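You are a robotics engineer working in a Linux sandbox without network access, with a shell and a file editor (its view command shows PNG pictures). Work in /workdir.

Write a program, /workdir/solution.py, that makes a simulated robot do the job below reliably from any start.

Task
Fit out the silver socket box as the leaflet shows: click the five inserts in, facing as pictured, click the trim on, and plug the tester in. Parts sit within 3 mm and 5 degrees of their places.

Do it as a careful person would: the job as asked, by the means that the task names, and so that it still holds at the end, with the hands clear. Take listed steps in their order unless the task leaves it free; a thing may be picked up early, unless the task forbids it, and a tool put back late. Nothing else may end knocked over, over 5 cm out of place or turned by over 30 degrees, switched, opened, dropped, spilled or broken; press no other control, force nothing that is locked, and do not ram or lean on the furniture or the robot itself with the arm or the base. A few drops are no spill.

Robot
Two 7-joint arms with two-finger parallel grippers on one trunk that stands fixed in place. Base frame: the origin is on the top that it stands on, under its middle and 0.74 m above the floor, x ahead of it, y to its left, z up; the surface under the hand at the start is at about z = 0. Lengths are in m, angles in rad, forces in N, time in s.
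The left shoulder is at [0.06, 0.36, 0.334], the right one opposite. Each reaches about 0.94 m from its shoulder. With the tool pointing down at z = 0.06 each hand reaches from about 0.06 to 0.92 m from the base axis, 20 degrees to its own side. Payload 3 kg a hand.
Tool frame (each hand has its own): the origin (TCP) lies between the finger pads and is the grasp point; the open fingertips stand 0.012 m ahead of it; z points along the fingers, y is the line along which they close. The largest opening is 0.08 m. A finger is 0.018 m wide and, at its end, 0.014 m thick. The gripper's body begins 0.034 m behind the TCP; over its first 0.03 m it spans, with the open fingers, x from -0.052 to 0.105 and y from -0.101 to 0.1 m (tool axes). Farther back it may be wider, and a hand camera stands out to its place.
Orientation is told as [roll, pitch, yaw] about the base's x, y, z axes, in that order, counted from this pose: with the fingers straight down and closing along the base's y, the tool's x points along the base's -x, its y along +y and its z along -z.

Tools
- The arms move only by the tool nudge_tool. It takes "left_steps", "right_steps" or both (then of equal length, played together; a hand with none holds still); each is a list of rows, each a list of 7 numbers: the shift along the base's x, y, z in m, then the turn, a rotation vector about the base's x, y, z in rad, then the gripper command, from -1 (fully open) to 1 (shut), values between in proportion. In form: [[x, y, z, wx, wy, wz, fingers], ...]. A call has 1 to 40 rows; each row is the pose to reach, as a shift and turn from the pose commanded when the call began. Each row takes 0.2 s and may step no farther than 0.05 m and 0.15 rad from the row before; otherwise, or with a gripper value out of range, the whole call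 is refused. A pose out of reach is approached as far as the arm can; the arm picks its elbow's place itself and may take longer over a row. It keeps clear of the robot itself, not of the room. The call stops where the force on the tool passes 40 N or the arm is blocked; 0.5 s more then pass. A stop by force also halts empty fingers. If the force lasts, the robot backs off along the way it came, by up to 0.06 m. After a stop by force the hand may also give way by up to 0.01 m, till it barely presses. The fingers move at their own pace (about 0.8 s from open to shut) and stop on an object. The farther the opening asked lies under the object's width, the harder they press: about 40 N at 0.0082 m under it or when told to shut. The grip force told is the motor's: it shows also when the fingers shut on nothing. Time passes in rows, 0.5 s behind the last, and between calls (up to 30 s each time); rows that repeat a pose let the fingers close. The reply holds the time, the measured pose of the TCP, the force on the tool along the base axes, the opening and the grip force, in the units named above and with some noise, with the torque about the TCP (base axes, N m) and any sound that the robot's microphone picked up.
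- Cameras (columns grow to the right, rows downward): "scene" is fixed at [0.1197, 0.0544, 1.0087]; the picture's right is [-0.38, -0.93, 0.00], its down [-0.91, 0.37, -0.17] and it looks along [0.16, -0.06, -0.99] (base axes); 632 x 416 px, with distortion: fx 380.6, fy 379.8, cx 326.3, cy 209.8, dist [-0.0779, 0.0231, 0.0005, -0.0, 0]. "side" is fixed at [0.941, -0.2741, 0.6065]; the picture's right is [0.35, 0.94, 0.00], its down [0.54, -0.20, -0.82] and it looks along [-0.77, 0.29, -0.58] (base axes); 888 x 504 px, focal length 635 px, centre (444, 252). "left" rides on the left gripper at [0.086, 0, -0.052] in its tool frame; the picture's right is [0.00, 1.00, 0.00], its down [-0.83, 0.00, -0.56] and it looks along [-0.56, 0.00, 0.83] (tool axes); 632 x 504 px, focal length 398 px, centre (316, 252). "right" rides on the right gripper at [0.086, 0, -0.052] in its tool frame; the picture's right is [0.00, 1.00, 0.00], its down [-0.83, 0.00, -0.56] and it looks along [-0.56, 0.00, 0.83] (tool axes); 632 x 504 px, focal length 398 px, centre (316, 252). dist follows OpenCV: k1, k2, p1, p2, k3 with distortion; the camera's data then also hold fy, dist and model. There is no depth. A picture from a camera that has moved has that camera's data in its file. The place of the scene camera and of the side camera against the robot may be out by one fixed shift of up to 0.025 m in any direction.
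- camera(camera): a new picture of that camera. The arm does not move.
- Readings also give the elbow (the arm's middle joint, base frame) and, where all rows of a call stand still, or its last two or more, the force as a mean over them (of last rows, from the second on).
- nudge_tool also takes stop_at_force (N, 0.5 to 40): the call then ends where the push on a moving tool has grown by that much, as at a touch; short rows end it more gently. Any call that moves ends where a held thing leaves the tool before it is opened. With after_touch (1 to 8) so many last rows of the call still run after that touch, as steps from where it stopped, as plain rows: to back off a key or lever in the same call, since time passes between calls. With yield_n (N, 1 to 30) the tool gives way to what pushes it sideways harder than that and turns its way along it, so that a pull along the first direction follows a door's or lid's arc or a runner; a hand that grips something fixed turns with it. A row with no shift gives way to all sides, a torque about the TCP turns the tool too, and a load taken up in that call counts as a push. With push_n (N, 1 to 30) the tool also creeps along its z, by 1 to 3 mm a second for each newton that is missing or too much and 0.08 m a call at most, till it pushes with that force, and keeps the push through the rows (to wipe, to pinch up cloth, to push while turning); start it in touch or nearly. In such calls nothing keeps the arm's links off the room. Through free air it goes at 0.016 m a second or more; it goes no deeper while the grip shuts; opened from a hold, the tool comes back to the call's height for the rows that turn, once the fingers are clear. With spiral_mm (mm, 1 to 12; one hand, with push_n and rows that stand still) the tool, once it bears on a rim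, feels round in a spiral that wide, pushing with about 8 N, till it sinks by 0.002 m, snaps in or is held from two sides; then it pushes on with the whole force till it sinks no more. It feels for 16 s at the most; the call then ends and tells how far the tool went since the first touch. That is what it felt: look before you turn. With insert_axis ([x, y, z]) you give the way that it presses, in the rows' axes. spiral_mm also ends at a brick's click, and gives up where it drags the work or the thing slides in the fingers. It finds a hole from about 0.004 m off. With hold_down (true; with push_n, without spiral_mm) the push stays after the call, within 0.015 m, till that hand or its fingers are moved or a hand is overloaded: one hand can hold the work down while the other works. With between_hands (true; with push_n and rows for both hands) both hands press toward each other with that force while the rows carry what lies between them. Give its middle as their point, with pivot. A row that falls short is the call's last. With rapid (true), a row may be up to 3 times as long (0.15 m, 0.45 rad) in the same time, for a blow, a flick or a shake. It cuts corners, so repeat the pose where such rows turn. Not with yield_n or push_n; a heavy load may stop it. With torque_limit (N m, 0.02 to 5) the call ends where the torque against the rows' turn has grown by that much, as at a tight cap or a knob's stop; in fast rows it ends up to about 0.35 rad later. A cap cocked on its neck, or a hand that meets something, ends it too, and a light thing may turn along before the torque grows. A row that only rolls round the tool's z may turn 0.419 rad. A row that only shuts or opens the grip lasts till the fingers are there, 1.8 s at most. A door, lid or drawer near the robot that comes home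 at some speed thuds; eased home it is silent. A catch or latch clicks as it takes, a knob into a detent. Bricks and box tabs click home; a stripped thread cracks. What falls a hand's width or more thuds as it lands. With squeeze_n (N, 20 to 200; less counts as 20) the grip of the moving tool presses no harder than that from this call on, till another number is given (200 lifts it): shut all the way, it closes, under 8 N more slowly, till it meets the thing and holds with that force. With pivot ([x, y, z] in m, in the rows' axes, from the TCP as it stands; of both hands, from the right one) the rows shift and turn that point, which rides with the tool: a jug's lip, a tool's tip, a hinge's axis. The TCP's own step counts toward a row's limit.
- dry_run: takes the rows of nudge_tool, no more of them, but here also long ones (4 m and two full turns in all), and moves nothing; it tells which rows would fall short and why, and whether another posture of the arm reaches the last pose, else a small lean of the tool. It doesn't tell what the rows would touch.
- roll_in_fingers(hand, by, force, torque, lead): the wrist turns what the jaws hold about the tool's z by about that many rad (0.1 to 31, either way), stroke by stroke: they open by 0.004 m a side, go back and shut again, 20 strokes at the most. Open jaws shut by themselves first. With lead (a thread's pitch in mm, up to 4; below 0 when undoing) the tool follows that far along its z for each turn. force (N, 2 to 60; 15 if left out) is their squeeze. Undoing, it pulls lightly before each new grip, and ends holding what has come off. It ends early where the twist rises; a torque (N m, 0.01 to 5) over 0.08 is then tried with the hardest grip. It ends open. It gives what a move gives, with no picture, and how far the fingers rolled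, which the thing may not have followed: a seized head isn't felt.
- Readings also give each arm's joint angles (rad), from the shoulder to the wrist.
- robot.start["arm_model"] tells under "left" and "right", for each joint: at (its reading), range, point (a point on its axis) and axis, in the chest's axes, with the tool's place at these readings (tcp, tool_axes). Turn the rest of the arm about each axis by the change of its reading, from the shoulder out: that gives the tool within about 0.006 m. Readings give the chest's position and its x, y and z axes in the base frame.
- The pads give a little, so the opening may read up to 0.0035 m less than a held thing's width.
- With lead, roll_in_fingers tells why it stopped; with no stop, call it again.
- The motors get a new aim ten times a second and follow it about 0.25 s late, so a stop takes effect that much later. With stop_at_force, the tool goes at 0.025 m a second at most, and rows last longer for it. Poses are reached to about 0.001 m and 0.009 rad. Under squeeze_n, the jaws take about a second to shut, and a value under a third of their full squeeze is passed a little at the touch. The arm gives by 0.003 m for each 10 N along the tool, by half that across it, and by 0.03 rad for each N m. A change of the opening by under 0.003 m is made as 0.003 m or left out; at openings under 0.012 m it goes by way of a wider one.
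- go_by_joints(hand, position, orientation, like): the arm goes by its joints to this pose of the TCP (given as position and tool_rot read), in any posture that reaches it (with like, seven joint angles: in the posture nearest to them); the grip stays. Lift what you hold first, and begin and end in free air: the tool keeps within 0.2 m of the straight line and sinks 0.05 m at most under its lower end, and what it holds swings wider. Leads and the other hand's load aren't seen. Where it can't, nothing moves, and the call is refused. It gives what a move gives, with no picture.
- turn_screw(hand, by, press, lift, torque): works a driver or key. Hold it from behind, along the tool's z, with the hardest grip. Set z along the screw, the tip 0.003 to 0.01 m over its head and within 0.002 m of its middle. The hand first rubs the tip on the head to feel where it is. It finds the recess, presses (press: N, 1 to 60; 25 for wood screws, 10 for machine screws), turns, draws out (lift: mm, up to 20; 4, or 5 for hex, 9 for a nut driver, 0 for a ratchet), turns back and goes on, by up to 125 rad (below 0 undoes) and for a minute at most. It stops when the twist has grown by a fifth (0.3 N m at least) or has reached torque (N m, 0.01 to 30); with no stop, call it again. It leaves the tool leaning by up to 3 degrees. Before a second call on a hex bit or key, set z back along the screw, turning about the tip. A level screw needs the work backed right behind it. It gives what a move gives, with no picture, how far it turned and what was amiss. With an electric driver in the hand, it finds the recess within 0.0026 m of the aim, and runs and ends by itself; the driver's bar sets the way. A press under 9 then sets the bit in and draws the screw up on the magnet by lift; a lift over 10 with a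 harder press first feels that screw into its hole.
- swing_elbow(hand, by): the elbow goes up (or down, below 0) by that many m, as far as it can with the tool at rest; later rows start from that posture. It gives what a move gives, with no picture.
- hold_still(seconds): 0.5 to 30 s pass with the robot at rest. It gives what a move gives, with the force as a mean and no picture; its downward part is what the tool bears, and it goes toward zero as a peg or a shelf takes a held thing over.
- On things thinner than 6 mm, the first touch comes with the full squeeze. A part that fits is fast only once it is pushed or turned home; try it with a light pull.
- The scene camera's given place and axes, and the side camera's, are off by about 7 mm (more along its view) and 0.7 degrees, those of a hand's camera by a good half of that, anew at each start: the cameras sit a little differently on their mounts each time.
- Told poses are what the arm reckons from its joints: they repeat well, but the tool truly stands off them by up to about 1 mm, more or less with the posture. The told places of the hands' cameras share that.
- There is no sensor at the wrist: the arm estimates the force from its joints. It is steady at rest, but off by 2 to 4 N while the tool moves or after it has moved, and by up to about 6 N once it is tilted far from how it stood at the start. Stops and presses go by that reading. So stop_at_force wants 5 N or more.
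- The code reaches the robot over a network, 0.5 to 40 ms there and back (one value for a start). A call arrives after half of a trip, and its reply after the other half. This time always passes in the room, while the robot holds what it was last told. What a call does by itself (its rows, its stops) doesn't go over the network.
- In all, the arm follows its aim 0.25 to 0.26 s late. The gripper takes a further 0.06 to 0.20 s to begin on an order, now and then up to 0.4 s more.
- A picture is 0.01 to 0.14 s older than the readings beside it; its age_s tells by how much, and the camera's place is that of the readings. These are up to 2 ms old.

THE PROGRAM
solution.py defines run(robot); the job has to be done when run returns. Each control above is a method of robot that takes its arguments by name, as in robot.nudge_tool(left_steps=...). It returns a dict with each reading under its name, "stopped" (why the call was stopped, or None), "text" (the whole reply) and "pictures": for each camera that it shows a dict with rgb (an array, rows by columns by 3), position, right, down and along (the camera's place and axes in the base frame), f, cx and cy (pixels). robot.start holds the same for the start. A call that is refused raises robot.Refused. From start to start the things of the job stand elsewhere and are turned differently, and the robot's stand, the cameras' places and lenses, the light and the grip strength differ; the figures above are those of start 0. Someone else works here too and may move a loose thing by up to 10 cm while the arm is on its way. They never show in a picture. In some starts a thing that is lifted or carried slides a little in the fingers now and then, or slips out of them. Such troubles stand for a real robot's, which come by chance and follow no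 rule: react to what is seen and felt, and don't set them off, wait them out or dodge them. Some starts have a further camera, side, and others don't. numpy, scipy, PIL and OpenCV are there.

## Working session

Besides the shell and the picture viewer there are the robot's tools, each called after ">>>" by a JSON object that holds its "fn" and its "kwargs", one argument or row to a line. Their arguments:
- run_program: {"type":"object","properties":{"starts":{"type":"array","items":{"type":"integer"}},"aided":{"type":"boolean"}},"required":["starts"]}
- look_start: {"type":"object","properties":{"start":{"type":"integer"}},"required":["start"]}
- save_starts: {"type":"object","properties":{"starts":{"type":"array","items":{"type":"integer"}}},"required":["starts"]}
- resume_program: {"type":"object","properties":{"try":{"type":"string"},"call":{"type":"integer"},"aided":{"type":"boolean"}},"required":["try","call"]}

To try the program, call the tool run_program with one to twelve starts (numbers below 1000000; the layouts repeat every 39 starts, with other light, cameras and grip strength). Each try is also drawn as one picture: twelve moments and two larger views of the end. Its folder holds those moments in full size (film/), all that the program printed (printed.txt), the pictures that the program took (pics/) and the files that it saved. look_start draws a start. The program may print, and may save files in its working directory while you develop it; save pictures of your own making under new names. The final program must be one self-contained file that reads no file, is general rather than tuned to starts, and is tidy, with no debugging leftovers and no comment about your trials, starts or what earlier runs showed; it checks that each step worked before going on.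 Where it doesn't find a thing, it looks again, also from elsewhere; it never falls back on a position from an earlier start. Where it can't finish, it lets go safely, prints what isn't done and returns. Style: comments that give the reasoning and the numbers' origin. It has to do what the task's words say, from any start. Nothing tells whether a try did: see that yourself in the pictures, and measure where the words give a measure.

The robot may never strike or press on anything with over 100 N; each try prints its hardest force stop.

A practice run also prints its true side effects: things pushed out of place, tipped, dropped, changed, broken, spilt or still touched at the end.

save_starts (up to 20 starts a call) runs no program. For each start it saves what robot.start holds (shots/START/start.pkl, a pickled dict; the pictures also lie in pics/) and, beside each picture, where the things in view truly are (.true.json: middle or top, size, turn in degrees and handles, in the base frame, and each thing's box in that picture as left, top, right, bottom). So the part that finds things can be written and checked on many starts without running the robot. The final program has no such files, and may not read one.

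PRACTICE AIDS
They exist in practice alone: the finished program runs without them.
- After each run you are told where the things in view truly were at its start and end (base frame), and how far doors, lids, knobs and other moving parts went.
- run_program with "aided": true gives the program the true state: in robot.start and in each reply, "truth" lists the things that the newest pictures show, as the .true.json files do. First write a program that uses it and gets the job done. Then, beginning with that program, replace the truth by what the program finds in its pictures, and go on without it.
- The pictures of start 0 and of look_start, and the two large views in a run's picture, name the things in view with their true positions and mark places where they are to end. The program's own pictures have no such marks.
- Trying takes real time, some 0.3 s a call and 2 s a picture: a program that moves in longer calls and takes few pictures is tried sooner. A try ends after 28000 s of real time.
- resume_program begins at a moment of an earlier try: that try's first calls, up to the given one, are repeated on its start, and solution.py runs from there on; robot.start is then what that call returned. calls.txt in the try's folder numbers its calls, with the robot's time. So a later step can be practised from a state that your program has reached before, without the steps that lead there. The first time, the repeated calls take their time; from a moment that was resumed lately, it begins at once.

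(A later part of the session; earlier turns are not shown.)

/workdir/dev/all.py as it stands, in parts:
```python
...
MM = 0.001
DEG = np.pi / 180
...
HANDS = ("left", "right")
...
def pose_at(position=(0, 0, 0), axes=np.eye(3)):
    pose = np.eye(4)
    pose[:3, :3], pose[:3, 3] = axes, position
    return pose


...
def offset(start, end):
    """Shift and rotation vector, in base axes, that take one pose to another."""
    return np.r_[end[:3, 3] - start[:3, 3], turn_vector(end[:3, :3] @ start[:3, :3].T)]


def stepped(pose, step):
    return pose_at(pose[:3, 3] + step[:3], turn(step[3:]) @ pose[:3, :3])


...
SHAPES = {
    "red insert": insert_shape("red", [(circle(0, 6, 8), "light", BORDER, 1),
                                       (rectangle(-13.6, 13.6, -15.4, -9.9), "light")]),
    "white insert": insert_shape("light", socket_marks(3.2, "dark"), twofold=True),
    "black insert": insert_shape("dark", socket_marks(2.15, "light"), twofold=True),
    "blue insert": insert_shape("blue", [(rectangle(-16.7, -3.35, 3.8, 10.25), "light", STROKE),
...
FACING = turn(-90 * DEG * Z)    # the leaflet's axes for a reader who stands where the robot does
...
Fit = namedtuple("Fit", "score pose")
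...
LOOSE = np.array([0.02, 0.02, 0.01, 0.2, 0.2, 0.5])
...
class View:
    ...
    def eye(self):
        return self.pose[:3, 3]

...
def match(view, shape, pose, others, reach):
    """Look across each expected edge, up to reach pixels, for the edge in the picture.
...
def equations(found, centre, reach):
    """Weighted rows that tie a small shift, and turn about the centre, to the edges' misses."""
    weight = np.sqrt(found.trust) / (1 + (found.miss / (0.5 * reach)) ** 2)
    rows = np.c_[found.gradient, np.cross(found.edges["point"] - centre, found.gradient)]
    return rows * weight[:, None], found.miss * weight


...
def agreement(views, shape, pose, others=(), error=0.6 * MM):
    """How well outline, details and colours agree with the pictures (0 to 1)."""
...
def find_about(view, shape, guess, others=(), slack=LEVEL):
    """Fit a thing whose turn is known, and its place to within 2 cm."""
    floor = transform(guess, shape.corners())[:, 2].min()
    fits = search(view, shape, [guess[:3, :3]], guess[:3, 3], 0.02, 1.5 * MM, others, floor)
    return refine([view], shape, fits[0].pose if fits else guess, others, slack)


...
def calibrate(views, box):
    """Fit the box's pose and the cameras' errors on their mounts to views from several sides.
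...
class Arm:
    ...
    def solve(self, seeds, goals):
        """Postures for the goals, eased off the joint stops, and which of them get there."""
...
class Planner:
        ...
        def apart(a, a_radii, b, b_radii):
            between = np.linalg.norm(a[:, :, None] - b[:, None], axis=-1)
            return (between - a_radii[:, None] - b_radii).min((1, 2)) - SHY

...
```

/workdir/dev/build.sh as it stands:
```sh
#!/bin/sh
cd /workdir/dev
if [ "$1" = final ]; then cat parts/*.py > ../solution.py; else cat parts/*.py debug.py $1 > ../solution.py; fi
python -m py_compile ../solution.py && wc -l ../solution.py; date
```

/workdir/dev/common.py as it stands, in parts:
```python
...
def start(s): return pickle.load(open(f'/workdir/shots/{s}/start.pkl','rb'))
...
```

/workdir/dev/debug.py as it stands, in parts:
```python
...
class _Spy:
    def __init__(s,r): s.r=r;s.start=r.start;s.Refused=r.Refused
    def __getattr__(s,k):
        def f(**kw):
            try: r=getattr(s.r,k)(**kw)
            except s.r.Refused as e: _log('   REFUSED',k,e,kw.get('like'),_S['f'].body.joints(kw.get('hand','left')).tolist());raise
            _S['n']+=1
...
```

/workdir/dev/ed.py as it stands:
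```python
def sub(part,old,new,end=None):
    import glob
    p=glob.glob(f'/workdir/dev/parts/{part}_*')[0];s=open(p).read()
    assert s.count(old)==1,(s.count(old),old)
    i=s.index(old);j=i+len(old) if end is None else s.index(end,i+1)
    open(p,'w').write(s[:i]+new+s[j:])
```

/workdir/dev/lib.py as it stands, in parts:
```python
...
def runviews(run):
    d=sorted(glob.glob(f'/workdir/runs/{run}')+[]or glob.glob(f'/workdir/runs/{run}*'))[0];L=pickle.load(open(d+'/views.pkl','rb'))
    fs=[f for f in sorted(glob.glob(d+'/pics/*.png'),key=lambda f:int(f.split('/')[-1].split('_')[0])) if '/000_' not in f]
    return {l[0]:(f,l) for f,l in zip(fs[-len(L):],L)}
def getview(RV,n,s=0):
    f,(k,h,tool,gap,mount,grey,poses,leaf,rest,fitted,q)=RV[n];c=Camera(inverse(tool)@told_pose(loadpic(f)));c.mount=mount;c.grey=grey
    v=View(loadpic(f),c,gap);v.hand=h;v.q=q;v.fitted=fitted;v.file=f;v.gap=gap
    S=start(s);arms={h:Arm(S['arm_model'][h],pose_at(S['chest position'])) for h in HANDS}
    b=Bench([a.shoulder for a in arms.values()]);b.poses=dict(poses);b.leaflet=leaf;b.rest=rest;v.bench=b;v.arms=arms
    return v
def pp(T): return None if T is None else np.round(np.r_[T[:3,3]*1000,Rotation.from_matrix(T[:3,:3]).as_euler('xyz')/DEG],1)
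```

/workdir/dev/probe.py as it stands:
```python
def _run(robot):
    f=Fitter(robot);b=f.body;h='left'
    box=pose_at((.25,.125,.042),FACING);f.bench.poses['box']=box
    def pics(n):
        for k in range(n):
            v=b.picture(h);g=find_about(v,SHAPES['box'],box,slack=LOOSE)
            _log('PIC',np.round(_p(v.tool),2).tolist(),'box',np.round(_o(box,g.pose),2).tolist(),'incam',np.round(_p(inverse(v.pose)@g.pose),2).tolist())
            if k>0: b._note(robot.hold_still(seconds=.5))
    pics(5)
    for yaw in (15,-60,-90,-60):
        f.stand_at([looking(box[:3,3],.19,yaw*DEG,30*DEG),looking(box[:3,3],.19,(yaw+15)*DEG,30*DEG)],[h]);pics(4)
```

>>> {"fn": "resume_program", "kwargs": {
  "try": "024_start13",
  "call": 31
}}

```text
start 13: the program crashed; ended at 48 s after 0 calls; force stops 0; side effects: none; picture: runs/025_start13/film.png
truly, at the start (base frame, m): red breaker insert middle [0.135, 0.016, 0.019], turned 114.0 degrees; white socket insert middle [0.194, 0.293, 0.019], turned -161.0 degrees; black socket insert middle [0.274, -0.128, 0.019], turned -82.0 degrees; blue charger insert middle [0.235, 0.393, 0.019], turned -152.0 degrees; green network insert middle [0.193, 0.204, 0.019], turned -176.0 degrees; black trim frame middle [0.341, 0.19, 0.016], turned -89.0 degrees; yellow socket tester middle [0.328, -0.039, 0.018], turned 147.0 degrees; socket box leaflet middle [0.633, 0.13, 0.133], turned -90.0 degrees; trim rest middle [0.341, 0.19, 0.006], turned -89.0 degrees; keypad lock leaflet middle [0.9, -0.075, 0.133], turned 90.0 degrees
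truly, at the end (base frame, m): red breaker insert middle [0.135, 0.016, 0.019], turned 114.0 degrees; white socket insert middle [0.194, 0.293, 0.019], turned -161.0 degrees; black socket insert middle [0.274, -0.128, 0.019], turned -82.0 degrees; blue charger insert middle [0.235, 0.393, 0.019], turned -152.0 degrees; green network insert middle [0.193, 0.204, 0.019], turned -176.0 degrees; black trim frame middle [0.341, 0.19, 0.016], turned -89.0 degrees; yellow socket tester middle [0.328, -0.039, 0.018], turned 147.0 degrees; trim rest middle [0.341, 0.19, 0.006], turned -89.0 degrees; tester stand middle [0.195, -0.095, 0.013], turned -90.0 degrees; socket box leaflet middle [0.633, 0.13, 0.133], turned -90.0 degrees
Traceback (most recent call last):
  File "solution.py", line 1997, in run
    try: _run(_Spy(robot))
         ~~~~^^^^^^^^^^^^^
  File "solution.py", line 2001, in _run
    f=Fitter(robot);b=f.body;h='left'
  File "solution.py", line 1987, in _i
    def _i(s,r): _init(s,r);_S['f']=s
                 ~~~~~^^^^^
  File "solution.py", line 1510, in __init__
    self.body = Body(robot)
                ~~~~^^^^^^^
  File "solution.py", line 1414, in __init__
    hand: Camera(inverse(self.tool(hand)) @ told_pose(robot.start["pictures"][hand]))
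                                                      ~~~~~~~~~~~~~~~~~~~~~~~^^^^^^
KeyError: 'left'
```

```bash
cd /workdir/dev; python - <<'EOF'
s=open('debug.py').read()
s=s.replace("""    def __init__(s,r): s.r=r;s.start=r.start;s.Refused=r.Refused
""","""    def __init__(s,r):
        s.r=r;s.start=dict(r.start);s.Refused=r.Refused
        if not all(h in s.start['pictures'] for h in HANDS):
            s.start.update(r.hold_still(seconds=.5));s.start['pictures']={h:r.camera(camera=h)['pictures'][h] for h in HANDS}
""")
open('debug.py','w').write(s)
EOF
./build.sh probe.py
```

```text
2013 ../solution.py
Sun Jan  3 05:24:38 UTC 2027
```

>>> {"fn": "resume_program", "kwargs": {
  "try": "024_start13",
  "call": 31
}}

```text
start 13: the program crashed; ended at 81 s after 39 calls; force stops 0; side effects: none; picture: runs/026_start13/film.png
truly, at the start (base frame, m): red breaker insert middle [0.135, 0.016, 0.019], turned 114.0 degrees; white socket insert middle [0.194, 0.293, 0.019], turned -161.0 degrees; black socket insert middle [0.274, -0.128, 0.019], turned -82.0 degrees; blue charger insert middle [0.235, 0.393, 0.019], turned -152.0 degrees; green network insert middle [0.193, 0.204, 0.019], turned -176.0 degrees; black trim frame middle [0.341, 0.19, 0.016], turned -89.0 degrees; yellow socket tester middle [0.328, -0.039, 0.018], turned 147.0 degrees; socket box leaflet middle [0.633, 0.13, 0.133], turned -90.0 degrees; trim rest middle [0.341, 0.19, 0.006], turned -89.0 degrees; keypad lock leaflet middle [0.9, -0.075, 0.133], turned 90.0 degrees
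truly, at the end (base frame, m): red breaker insert middle [0.135, 0.016, 0.019], turned 114.0 degrees; white socket insert middle [0.194, 0.293, 0.019], turned -161.0 degrees; black socket insert middle [0.274, -0.128, 0.019], turned -82.0 degrees; blue charger insert middle [0.235, 0.393, 0.019], turned -152.0 degrees; green network insert middle [0.193, 0.204, 0.019], turned -176.0 degrees; black trim frame middle [0.341, 0.19, 0.016], turned -89.0 degrees; yellow socket tester middle [0.328, -0.039, 0.018], turned 147.0 degrees; trim rest middle [0.341, 0.19, 0.006], turned -89.0 degrees; tester stand middle [0.195, -0.095, 0.013], turned -90.0 degrees; socket box leaflet middle [0.633, 0.13, 0.133], turned -90.0 degrees
Traceback (most recent call last):
  File "solution.py", line 2000, in run
    try: _run(_Spy(robot))
         ~~~~^^^^^^^^^^^^^
  File "solution.py", line 2013, in _run
    f.stand_at([looking(box[:3,3],.19,yaw*DEG,30*DEG),looking(box[:3,3],.19,(yaw+15)*DEG,30*DEG)],[h]);pics(4)
    ~~~~~~~~~~^^^^^^^^^^^^^^^^^^^^^^^^^^^^^^^^^^^^^^^^^^^^^^^^^^^^^^^^^^^^^^^^^^^^^^^^^^^^^^^^^^^^^^^^
  File "solution.py", line 1563, in stand_at
    raise Trouble("no arm can stand there")
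<run_path>.Trouble: no arm can stand there
```

```bash
cd /workdir/dev; grep -v camera ../runs/026*/log.txt
```

```text
PIC [243.1, 136.9, 148.0, -179.88, -4.13, 119.78] box [1.33, 6.17, -2.88, 0.6, 0.67, 0.06] incam [3.23, -3.8, 189.84, 163.3, -26.35, 123.59]
PIC [243.1, 136.9, 148.0, -179.88, -4.13, 119.78] box [1.34, 6.16, -2.88, 0.6, 0.68, 0.06] incam [3.23, -3.78, 189.85, 163.29, -26.35, 123.59]
  #3 t51 hold_ r [ 370.2 -360.1  438.7] [-0.2  0.   0.1] F [1.8 0.4 1.3] gap 80.0   
PIC [243.0, 136.91, 147.99, -179.89, -4.13, 119.78] box [1.23, 6.16, -2.88, 0.61, 0.68, 0.06] incam [3.22, -3.78, 189.84, 163.29, -26.35, 123.59]
  #5 t52 hold_ r [ 370.2 -360.1  438.7] [-0.2  0.   0.1] F [1.8 0.4 1.3] gap 80.0   
PIC [243.1, 136.91, 147.99, -179.89, -4.13, 119.78] box [1.32, 6.17, -2.87, 0.61, 0.68, 0.06] incam [3.22, -3.78, 189.83, 163.29, -26.35, 123.59]
  #7 t54 hold_ r [ 370.2 -360.1  438.7] [-0.2  0.   0.1] F [1.9 0.3 1.3] gap 80.0   
PIC [243.1, 136.9, 148.0, -179.88, -4.13, 119.78] box [1.33, 6.16, -2.89, 0.6, 0.67, 0.06] incam [3.22, -3.8, 189.85, 163.3, -26.35, 123.59]
  #9 t55 hold_ r [ 370.2 -360.1  438.7] [-0.2  0.   0.1] F [1.8 0.4 1.2] gap 80.0   
  #10 t56 go_by l [260.1 125.9 253.6] [ -0.1   4.1 -60.2] F [ 1.   1.8 -1.3] gap 80.0   dq 0.04
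  #11 t59 go_by l [237.4 122.1 148.4] [-0.2  4.3 14.9] F [ 1.6 -0.3  1.1] gap 80.0   dq 0.00
PIC [237.47, 121.86, 148.49, -179.84, -4.2, -165.08] box [-2.99, 3.25, -2.5, 0.5, 0.69, 0.01] incam [2.73, -2.16, 190.89, 150.22, 6.87, -166.72]
PIC [237.62, 121.75, 148.61, -179.83, -4.19, -165.15] box [-2.9, 3.23, -2.52, 0.51, 0.73, 0.01] incam [2.87, -2.29, 190.99, 150.16, 6.82, -166.79]
  #14 t61 hold_ r [ 370.2 -360.1  438.7] [-0.2  0.   0.1] F [1.8 0.4 1.2] gap 80.0   
PIC [237.63, 121.83, 148.62, -179.83, -4.18, -165.17] box [-2.93, 3.31, -2.54, 0.51, 0.69, 0.02] incam [2.88, -2.34, 190.99, 150.19, 6.82, -166.8]
  #16 t62 hold_ r [ 370.2 -360.1  438.7] [-0.2  0.   0.1] F [1.8 0.3 1.3] gap 80.0   
PIC [237.63, 121.84, 148.62, -179.83, -4.18, -165.16] box [-2.93, 3.31, -2.53, 0.5, 0.7, 0.02] incam [2.87, -2.33, 190.98, 150.18, 6.82, -166.8]
  #18 t64 hold_ r [ 370.2 -360.1  438.7] [-0.2  0.   0.1] F [1.8 0.3 1.4] gap 80.0   
  #19 t66 go_by l [258.1 123.7 254.1] [  0.1   4.2 -45.2] F [ 1.4 -0.1 -0.2] gap 80.0   dq 0.04
  #20 t67 go_by l [240.8 134.  148.8] [ -0.1   4.3 -45.2] F [0.7 1.4 1.2] gap 80.0   dq 0.02
PIC [240.86, 133.99, 148.93, -179.86, -4.31, 134.84] box [0.44, 6.52, -2.73, 0.65, 0.68, 0.1] incam [4.04, -4.36, 190.39, 157.29, -21.34, 139.09]
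PIC [241.01, 134.09, 148.78, -179.84, -4.28, 134.87] box [0.27, 6.41, -2.79, 0.66, 0.69, 0.11] incam [3.69, -4.42, 190.24, 157.25, -21.37, 139.12]
  #23 t69 hold_ r [ 370.2 -360.   438.7] [-0.2  0.   0.1] F [1.8 0.3 1.3] gap 80.0   
PIC [241.11, 133.99, 148.89, -179.85, -4.27, 134.87] box [0.36, 6.35, -2.72, 0.65, 0.7, 0.11] incam [3.7, -4.48, 190.25, 157.24, -21.36, 139.12]
  #25 t70 hold_ r [ 370.2 -360.   438.7] [-0.2  0.   0.1] F [1.8 0.3 1.4] gap 80.0   
PIC [241.11, 133.99, 148.89, -179.85, -4.27, 134.87] box [0.37, 6.35, -2.71, 0.65, 0.7, 0.11] incam [3.7, -4.47, 190.25, 157.24, -21.36, 139.12]
  #27 t72 hold_ r [ 370.2 -360.   438.7] [-0.2  0.   0.1] F [1.8 0.3 1.3] gap 80.0   
  #28 t74 go_by l [326.6 283.5 337.5] [ -7.7   4.1 -20.5] F [ 0.7 -1.4  0. ] gap 80.0   dq 0.00
  #29 t76 go_by l [250.2 138.1 148.2] [ -0.2   4.3 -90.1] F [ 0.7 -1.   1.7] gap 80.0   dq 0.08
PIC [249.67, 137.85, 147.96, -179.75, -4.3, 89.92] box [3.12, 5.55, -2.95, 0.5, -0.15, 0.09] incam [2.65, -5.04, 189.12, -179.58, -30.34, 89.81]
PIC [249.67, 137.91, 148.02, -179.73, -4.25, 90.0] box [3.08, 5.6, -3.13, 0.45, -0.55, 0.09] incam [2.64, -5.22, 189.3, -179.21, -30.33, 89.9]
  #32 t78 hold_ r [ 370.2 -360.1  438.7] [-0.2  0.   0.1] F [1.8 0.4 1.3] gap 80.0   
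PIC [249.77, 137.91, 148.12, -179.72, -4.25, 90.01] box [3.17, 5.62, -3.07, 0.44, -0.49, 0.09] incam [2.64, -5.27, 189.33, -179.26, -30.33, 89.92]
  #34 t80 hold_ r [ 370.2 -360.   438.7] [-0.2  0.   0.1] F [1.7 0.5 1.3] gap 80.0   
PIC [249.77, 137.91, 148.12, -179.72, -4.25, 90.01] box [3.16, 5.62, -3.08, 0.43, -0.48, 0.08] incam [2.64, -5.27, 189.33, -179.28, -30.33, 89.92]
  #36 t81 hold_ r [ 370.2 -360.   438.7] [-0.2  0.   0.1] F [1.7 0.4 1.3] gap 80.0   
TROUBLE no arm can stand there
Traceback (most recent call last):
  File "solution.py", line 2000, in run
    try: _run(_Spy(robot))
         ~~~~^^^^^^^^^^^^^
  File "solution.py", line 2013, in _run
    f.stand_at([looking(box[:3,3],.19,yaw*DEG,30*DEG),looking(box[:3,3],.19,(yaw+15)*DEG,30*DEG)],[h]);pics(4)
    ~~~~~~~~~~^^^^^^^^^^^^^^^^^^^^^^^^^^^^^^^^^^^^^^^^^^^^^^^^^^^^^^^^^^^^^^^^^^^^^^^^^^^^^^^^^^^^^^^^
  File "solution.py", line 1563, in stand_at
    raise Trouble("no arm can stand there")
<run_path>.Trouble: no arm can stand there
```

```bash
cd /workdir/dev; cat > e1.py <<'EOF'
from ed import sub
import glob
sub('c','def calibrate(views, box):','''def calibrate(views, box):
    """Fit the box's pose and the camera's error on its mount to views from several sides.

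    The mount's error turns with the hand while the box stays, which tells the two apart."""
    camera, shape, guess = views[0].camera, SHAPES["box"], box
    # The box is screwed flat to the bench, and seems to leave it only by the arm's own errors.
    # A hand camera is out by about 4 mm and 0.4 degrees.
    prior = np.diag(1 / np.r_[0.02, 0.02, 0.05 * MM, 0.3 * DEG, 0.3 * DEG, 0.1,
                              [4 * MM] * 3, [0.4 * DEG] * 3])
    seen = [find_about(view, shape, box, slack=LOOSE).pose for view in views]
    for reach in (3, 4, 3, 2, 2):
        parts = [(prior, prior @ np.r_[offset(box, guess), offset(camera.mount, np.eye(4))])]
        for view, pose in zip(views, seen):
            found = match(view, shape, pose, (), reach)
            rows, wanted = equations(found, pose[:3, 3], reach)
            own = equations(found, view.eye, reach)[0] @ np.kron(np.eye(2), view.told[:3, :3])
            # A view's many edges share the error of its posture, so each counts for little.
            parts.append((WEIGHT * np.c_[rows, -own], WEIGHT * (wanted + rows @ offset(box, pose))))
        rows, wanted = map(np.concatenate, zip(*parts))
        step = np.linalg.solve(rows.T @ rows, rows.T @ wanted)
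        box, camera.mount = stepped(box, step[:6]), stepped(camera.mount, step[6:])
        seen = [box] * len(views)
    return Fit(agreement(views, shape, box, error=MM), box)


#END''')
p=glob.glob('parts/c_*')[0];s=open(p).read();s=s[:s.index('#END')];open(p,'w').write(s)
EOF
python e1.py;cat > v1.py <<'EOF'
import lib
from lib import *
for d in sorted(glob.glob('../runs/019*')+glob.glob('../runs/02[34]*')):
    s=int(d.split('start')[1])
    if len(sys.argv)>1 and not any(a in d for a in sys.argv[1:]): continue
    RV=runviews(d.split('/')[-1]);ks=sorted(RV)
    VV=[getview(RV,k,s) for k in ks[4:12]];VV=[v for v in VV if len(v.bench.poses)==1]
    for h in HANDS:
      V=[v for v in VV if v.hand==h]
      if len(V)<2: continue
      print(d[8:],h[0],end='')
      for lib.WEIGHT in (1,.1,.03):
        for v in V: v.camera=V[0].camera;v.camera.mount=np.eye(4)
        box=pose_at(np.r_[np.round(V[0].bench.poses['box'][:2,3]/.025)*.025,.042],FACING)
        f=calibrate(V,box)
        print(' | %.2f'%f.score,np.round(offset(box,f.pose)*np.repeat([1000,1/DEG],3),1)[[0,1,3,4,5]],pp(V[0].camera.mount),end='')
      print()
EOF
python v1.py | sed 's/  */ /g'
```

```text
019_start0 l | 0.90 [ 0.1 -0.1 -0. 0.8 -0.6] [-1.1 -2.5 0.3 -0.4 -0. -0. ] | 0.89 [ 0.2 -0.1 0. 0. -0.7] [-1.2 -1.2 -0. -0. -0. -0. ] | 0.88 [ 0.2 0. 0. 0. -0.7] [-1. -0.8 0. 0. -0. -0. ]
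019_start0 r | 0.91 [0.5 0. 0. 0.2 0.2] [ 2.4 -1.7 -0.9 0. -0.2 -0.1] | 0.91 [0.5 0.1 0. 0. 0.1] [ 1.8 -1.6 -0.9 0.1 -0. -0. ] | 0.88 [0.8 0.1 0. 0. 0.1] [ 1.5 -1.3 -0.3 0. 0. -0. ]
019_start11 l | 0.92 [-0.4 -0.2 0.1 0.8 -0.4] [-3.3 -6.6 -8.5 0.1 0.1 0.1] | 0.90 [-0.4 -0.2 -0. 0. -0.4] [-2.7 -6.2 -7.8 0.2 -0.1 0. ] | 0.32 [ 3.8 2.6 0. -0. -0.2] [-0.5 -1.1 0.2 0. -0. -0. ]
019_start11 r | 0.91 [ 0.5 -0. -0.1 1. -0.1] [-1.8 -3.8 1.3 0.1 0.1 0.1] | 0.90 [ 0.6 -0.1 -0. 0. -0.1] [-1.3 -3.5 1. 0.1 -0. 0. ] | 0.58 [ 2.2 0.8 0. -0. -0.1] [-0.8 -1.5 -0.1 0.1 -0. -0. ]
019_start14 l | 0.92 [0. 0.1 0.1 0.6 0.4] [-4.5 2.8 -9.4 0.1 -0.2 -0. ] | 0.89 [-0.1 0.2 -0. 0. 0.4] [-4.4 1.9 -8.1 -0.1 -0.1 0. ] | 0.23 [-2.2 2. -0. -0. 0.3] [-0.6 0.2 0.1 -0. -0. 0. ]
019_start14 r | 0.88 [ 0.4 0.5 0.1 0.6 -0.1] [-1.5 -1.8 -6.8 -0.3 -0.1 -0. ] | 0.87 [ 0.5 0.5 0. 0. -0.1] [-1.6 -0.9 -6.4 -0. -0.1 -0. ] | 0.49 [ 0.8 1.1 0. 0. -0.2] [-0.6 0.1 0. -0. -0. -0. ]
019_start3 l | 0.88 [-0.3 -0.4 0. 0.2 -0.4] [-3.5 -2.1 -0.5 0.2 0.3 0.2] | 0.88 [-0.3 -0.4 -0. 0. -0.3] [-2.5 -2.5 -0.4 0.1 -0. 0. ] | 0.78 [ 0.2 0.2 0. -0. -0.2] [-1.7 -2.1 -0.2 0.1 -0.1 -0. ]
019_start3 r | 0.80 [-0.8 0.9 0.1 0.4 0.1] [-0.4 -4.2 -1.4 -0.2 -0.1 -0. ] | 0.79 [-0.7 0.9 0. 0. 0. ] [-0.7 -2.9 -1.3 0.1 -0. -0. ] | 0.61 [ 0.3 1.5 -0. -0. 0.1] [-0.6 -1.4 0.2 0.1 -0. 0. ]
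019_start4 l | 0.92 [ 0.3 0.1 0. 0.9 -0.1] [-5.9 -0. -2.8 -0.6 0.1 0.2] | 0.89 [ 0.4 0.1 -0. 0. -0. ] [-4.8 1.6 -2.6 -0.1 -0.1 0. ] | 0.37 [-2. 3. 0. 0. 0.1] [-0.5 0.6 0.1 -0. -0. -0. ]
019_start4 r | 0.94 [ 0.2 -0.6 -0. 0.8 0.5] [ 5.8 1.8 4.9 -0.1 0.1 -0.1] | 0.92 [ 0.1 -0.7 0. 0. 0.5] [ 5.4 1.8 4.3 -0.1 0.2 -0. ] | 0.37 [-0.3 -4.5 0. -0. 0.5] [ 0.3 0.4 -0. -0. 0. 0. ]
019_start7 l | 0.90 [-0.2 -1.1 -0.1 1. -0. ] [ 2.8 -2.2 -9.6 -0. -0.2 -0.2] | 0.87 [-0.1 -1.2 -0. 0. -0. ] [ 1.8 -2. -8.5 0. 0.1 -0. ] | 0.41 [ 0.8 -1.1 0. -0. -0.1] [ 0.5 -0.3 0.1 0. 0. -0. ]
019_start7 r | 0.86 [-0.1 -0.2 -0.1 0.4 0.2] [ 0.4 0.7 9.1 0.1 -0.3 -0.2] | 0.83 [-0.3 -0.3 0. 0. 0. ] [-0.4 0.3 8.1 0.1 -0. -0. ] | 0.44 [-0.8 -0.3 -0. -0. 0.1] [ 0.3 -0.3 0.1 0. 0. 0. ]
023_start0 l | 0.91 [ 0.1 0.2 0.1 0.8 -0.6] [-1.3 -2.7 0.4 -0.4 0.1 0. ] | 0.89 [ 0.2 0.2 -0. 0. -0.6] [-1. -1.2 0.1 -0. -0. -0. ] | 0.88 [ 0.3 0.3 0. 0. -0.6] [-0.9 -0.9 0. 0. -0. -0. ]
023_start0 r | 0.92 [0.5 0. 0.2 0.2 0.2] [ 2. -1.6 -1. 0.1 -0. -0.1] | 0.92 [0.5 0. 0.1 0. 0.1] [ 1.8 -1.6 -1. 0.1 -0. -0. ] | 0.88 [0.8 0.1 0. 0. 0.1] [ 1.4 -1.3 -0.4 0. 0. -0. ]
023_start11 l | 0.91 [-0.2 -0.4 -0.2 0.7 -0.3] [-2.5 -6.6 -8.3 0. -0.2 -0.1] | 0.89 [-0.2 -0.4 -0. 0. -0.3] [-2.8 -6.1 -7.7 0.2 -0.1 0. ] | 0.33 [ 4.2 2.6 0. -0. -0.2] [-0.4 -1. 0.2 0. -0. -0. ]
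023_start11 r | 0.90 [ 0.4 0.2 -0.1 0.9 -0.1] [-1.4 -3.6 1.3 0.2 0.1 0.1] | 0.89 [ 0.4 0.2 -0. 0. -0.1] [-1.1 -3.6 1. 0.1 -0. 0. ] | 0.60 [ 2. 1.1 0. -0. -0.2] [-0.7 -1.4 -0. 0. -0. -0. ]
023_start14 l | 0.93 [0.2 0.4 0.2 0.5 0.4] [-4.6 2.6 -9. 0. -0.1 0.1] | 0.61 [1.2 1.7 0. 0. 0.4] [-4.3 3.2 -3.6 -0.2 -0.2 -0. ] | 0.27 [-2.6 3.7 0. 0. 0.1] [-0.5 0.2 0.1 -0. -0. 0. ]
023_start14 r | 0.88 [ 0.3 0.6 0.2 0.6 -0.1] [-1.8 -2. -6.7 -0.3 0. 0. ] | 0.87 [ 0.4 0.6 0. 0. -0.2] [-1.5 -0.9 -6.3 -0. -0.1 -0. ] | 0.49 [ 0.8 1.2 0. 0. -0.2] [-0.5 0. 0. -0. -0. -0. ]
023_start3 l | 0.88 [-0.2 -0.3 -0. 0.1 -0.3] [-3. -1.9 -0.4 0.3 0.2 0.1] | 0.87 [-0.2 -0.3 -0. 0. -0.3] [-2.2 -2.5 -0.3 0.1 -0. 0. ] | 0.76 [ 0.4 0.5 -0. -0. -0.2] [-1.6 -1.9 0.1 0.1 -0. 0. ]
023_start3 r | 0.80 [-0.3 0.9 0.2 0.8 0. ] [-1. -2.8 -1.4 0.1 0.1 0.1] | 0.80 [-0.3 1. 0. 0. -0. ] [-0.6 -2.6 -1.4 0.1 -0. -0. ] | 0.66 [ 0.6 1.3 0. 0. -0.1] [-0.5 -1.4 0.1 0.1 -0. -0. ]
023_start4 l | 0.90 [ 0.3 0.2 -0. 0.8 -0.1] [-5.9 -0.1 -3. -0.6 0.1 0.2] | 0.87 [ 0.2 0.1 -0. 0. -0. ] [-4.9 1.6 -2.7 -0.1 -0.1 0. ] | 0.29 [-1.8 2.4 0. 0. 0.2] [-0.9 0.4 0.3 -0. -0. 0. ]
023_start4 r | 0.92 [ 0.1 -0.4 0.2 0.6 0.5] [ 5. 1.5 5.1 -0.2 0.3 0.1] | 0.90 [ 0.1 -0.4 0. 0. 0.5] [ 5.5 1.8 4.3 -0. 0.2 -0. ] | 0.36 [-0.7 -3.8 -0. -0. 0.4] [ 0.6 0.2 -0.1 -0. 0. 0. ]
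024_start11 l | 0.91 [-0.3 -0.4 -0.2 0.7 -0.4] [-2.4 -6.4 -8.4 0.1 -0.2 -0. ] | 0.89 [-0.2 -0.4 -0. 0. -0.3] [-2.9 -6.1 -7.6 0.1 -0.1 0. ] | 0.31 [ 4.3 1.6 0. -0. -0.2] [-0.3 -0.9 0.2 0. -0. -0. ]
024_start11 r | 0.91 [ 0.6 0. -0. 1. -0.2] [-2. -3.8 1.3 0.1 0.2 0.2] | 0.90 [ 0.6 -0. -0. 0. -0.1] [-1.3 -3.5 1. 0.1 -0. 0. ] | 0.60 [ 2.1 0.7 0. -0. -0.1] [-0.8 -1.6 -0.2 0.1 -0. -0. ]
024_start12 l | 0.94 [-0.3 0.3 -0. 0.7 -0.2] [ -2.4 0.9 -10.4 0.2 -0.1 -0.1] | 0.90 [-0.3 0.3 -0. 0. -0.3] [-2.4 -0.1 -9. -0.1 -0.1 0. ] | 0.37 [-0.5 2.3 0. -0. -0.2] [-0.8 0.1 0.1 -0. -0. -0. ]
024_start12 r | 0.88 [-0.2 0. 0. 0.5 -0.2] [ 4.6 3.5 -3.1 -0.4 -0.1 -0.1] | 0.87 [-0.2 -0. 0. 0. -0.2] [ 3.9 4.2 -3. -0.2 0.1 -0. ] | 0.26 [-2.8 -2.5 0. -0. -0.1] [ 0.9 1. 0.5 -0. 0. -0. ]
024_start13 l | 0.83 [ 0.8 2.3 0.5 0.4 -0. ] [-1.8 3.2 -0.6 -0.3 -0.1 0. ] | 0.82 [ 0.8 2.4 0.1 0. -0.1] [-1.8 3.7 -0.5 -0.1 -0.1 -0. ] | 0.52 [-0.3 2.6 -0. -0. -0.1] [-1.2 2. -0. -0.1 -0. 0. ]
024_start13 r | 0.84 [ 0.1 0.8 0.2 0.1 -0.7] [ 0.6 5.1 -1.3 -0.2 -0. -0. ] | 0.83 [ 0.1 0.9 0.1 0. -0.7] [ 0.5 5.2 -1.3 -0.2 -0. -0. ] | 0.41 [-0.7 -0.1 -0. -0. -0.7] [ 0.2 3. 0.3 -0.1 0. -0. ]
024_start14 l | 0.92 [0. 0.1 0.1 0.6 0.5] [-4.6 2.5 -9.2 0. -0.1 -0.1] | 0.90 [-0. 0.3 -0. 0. 0.4] [-4.4 2. -8.1 -0.1 -0.1 0. ] | 0.23 [-2.2 2.1 -0. 0. 0.3] [-0.5 0.2 0.2 -0. -0. 0. ]
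024_start14 r | 0.87 [ 0.4 0.4 0.1 0.6 -0.2] [-1.7 -2. -6.8 -0.3 -0.1 0.1] | 0.86 [ 0.4 0.5 0. 0. -0.1] [-1.7 -0.9 -6.5 -0. -0.1 -0. ] | 0.47 [ 0.7 1.1 0. 0. -0.2] [-0.6 0.1 0. -0. -0. -0. ]
024_start2 l | 0.89 [-0.1 -0.4 -0.3 0.3 -0.1] [-0. 4.2 -3.2 0. 0.3 0.1] | 0.88 [-0.1 -0.5 -0. 0. -0.1] [ 0.7 3.5 -2.7 -0.1 0.1 0. ] | 0.51 [-1.8 -0.9 0. 0. -0.1] [ 0.2 1.2 0.4 -0. 0. -0. ]
024_start2 r | 0.92 [-0.3 -0.2 -0.2 0.5 0.3] [ 2.5 -2.6 2.3 -0.8 0.1 0. ] | 0.88 [-0.2 -0.3 -0. 0. 0.5] [ 2.4 0.1 1.6 -0.1 0.1 0. ] | 0.76 [ 0.1 -0.7 0. 0. 0.6] [ 1.7 0.3 0.1 -0. 0.1 0. ]
024_start5 r | 0.86 [-0.3 0.1 0.1 0.3 -0.1] [-0.3 0.6 1.9 -0.1 0.3 0.2] | 0.86 [-0.3 0.1 -0. 0. -0. ] [ 0.4 0.7 1.8 -0. 0.1 0. ] | 0.81 [-0.3 0.1 0. -0. -0. ] [ 0.5 0.6 0.6 -0. 0. 0. ]
024_start6 l | 0.89 [ 0.1 -2.5 -0.4 0.8 0.1] [-3.9 -2. 0.9 0.3 0.1 0.2] | 0.86 [ 0.1 -2.6 -0.1 0. 0.3] [-3.2 -2.5 0.7 0.1 -0. 0. ] | 0.58 [ 1.4 -1.1 0. -0. 0.5] [-1.4 -1.3 0.1 0.1 -0.1 -0. ]
024_start6 r | 0.89 [ 0.8 0. -0.1 0.2 -0.1] [-0.2 1.5 2.4 0.4 -0.7 -0.4] | 0.86 [ 0.6 0.3 0. -0. -0.3] [-2.2 0.3 2.1 0.1 -0.1 -0. ] | 0.73 [ 0.2 0.8 -0. -0. -0.5] [-1.7 -0.1 0.4 0. -0.1 -0. ]
024_start9 l | 0.93 [ 0. 0. 0.1 0.8 -0.1] [-1.5 2.3 1.2 -0.2 0. -0. ] | 0.93 [-0.1 0. 0. 0. -0.1] [-1.3 2.6 0.9 -0.1 -0. -0. ] | 0.77 [-1. -0. 0. -0. -0.1] [-0.9 1.6 0. -0.1 -0. -0. ]
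024_start9 r | 0.91 [ 0.5 0.1 0.2 0.5 -0.1] [-1.1 0.6 0.9 -0.1 -0.1 -0.1] | 0.90 [ 0.4 0.2 0. 0. -0.2] [-1.2 0.9 0.8 -0. -0.1 -0. ] | 0.88 [ 0.3 0.3 0. 0. -0.3] [-1.2 0.7 0.3 -0. -0. -0. ]
```

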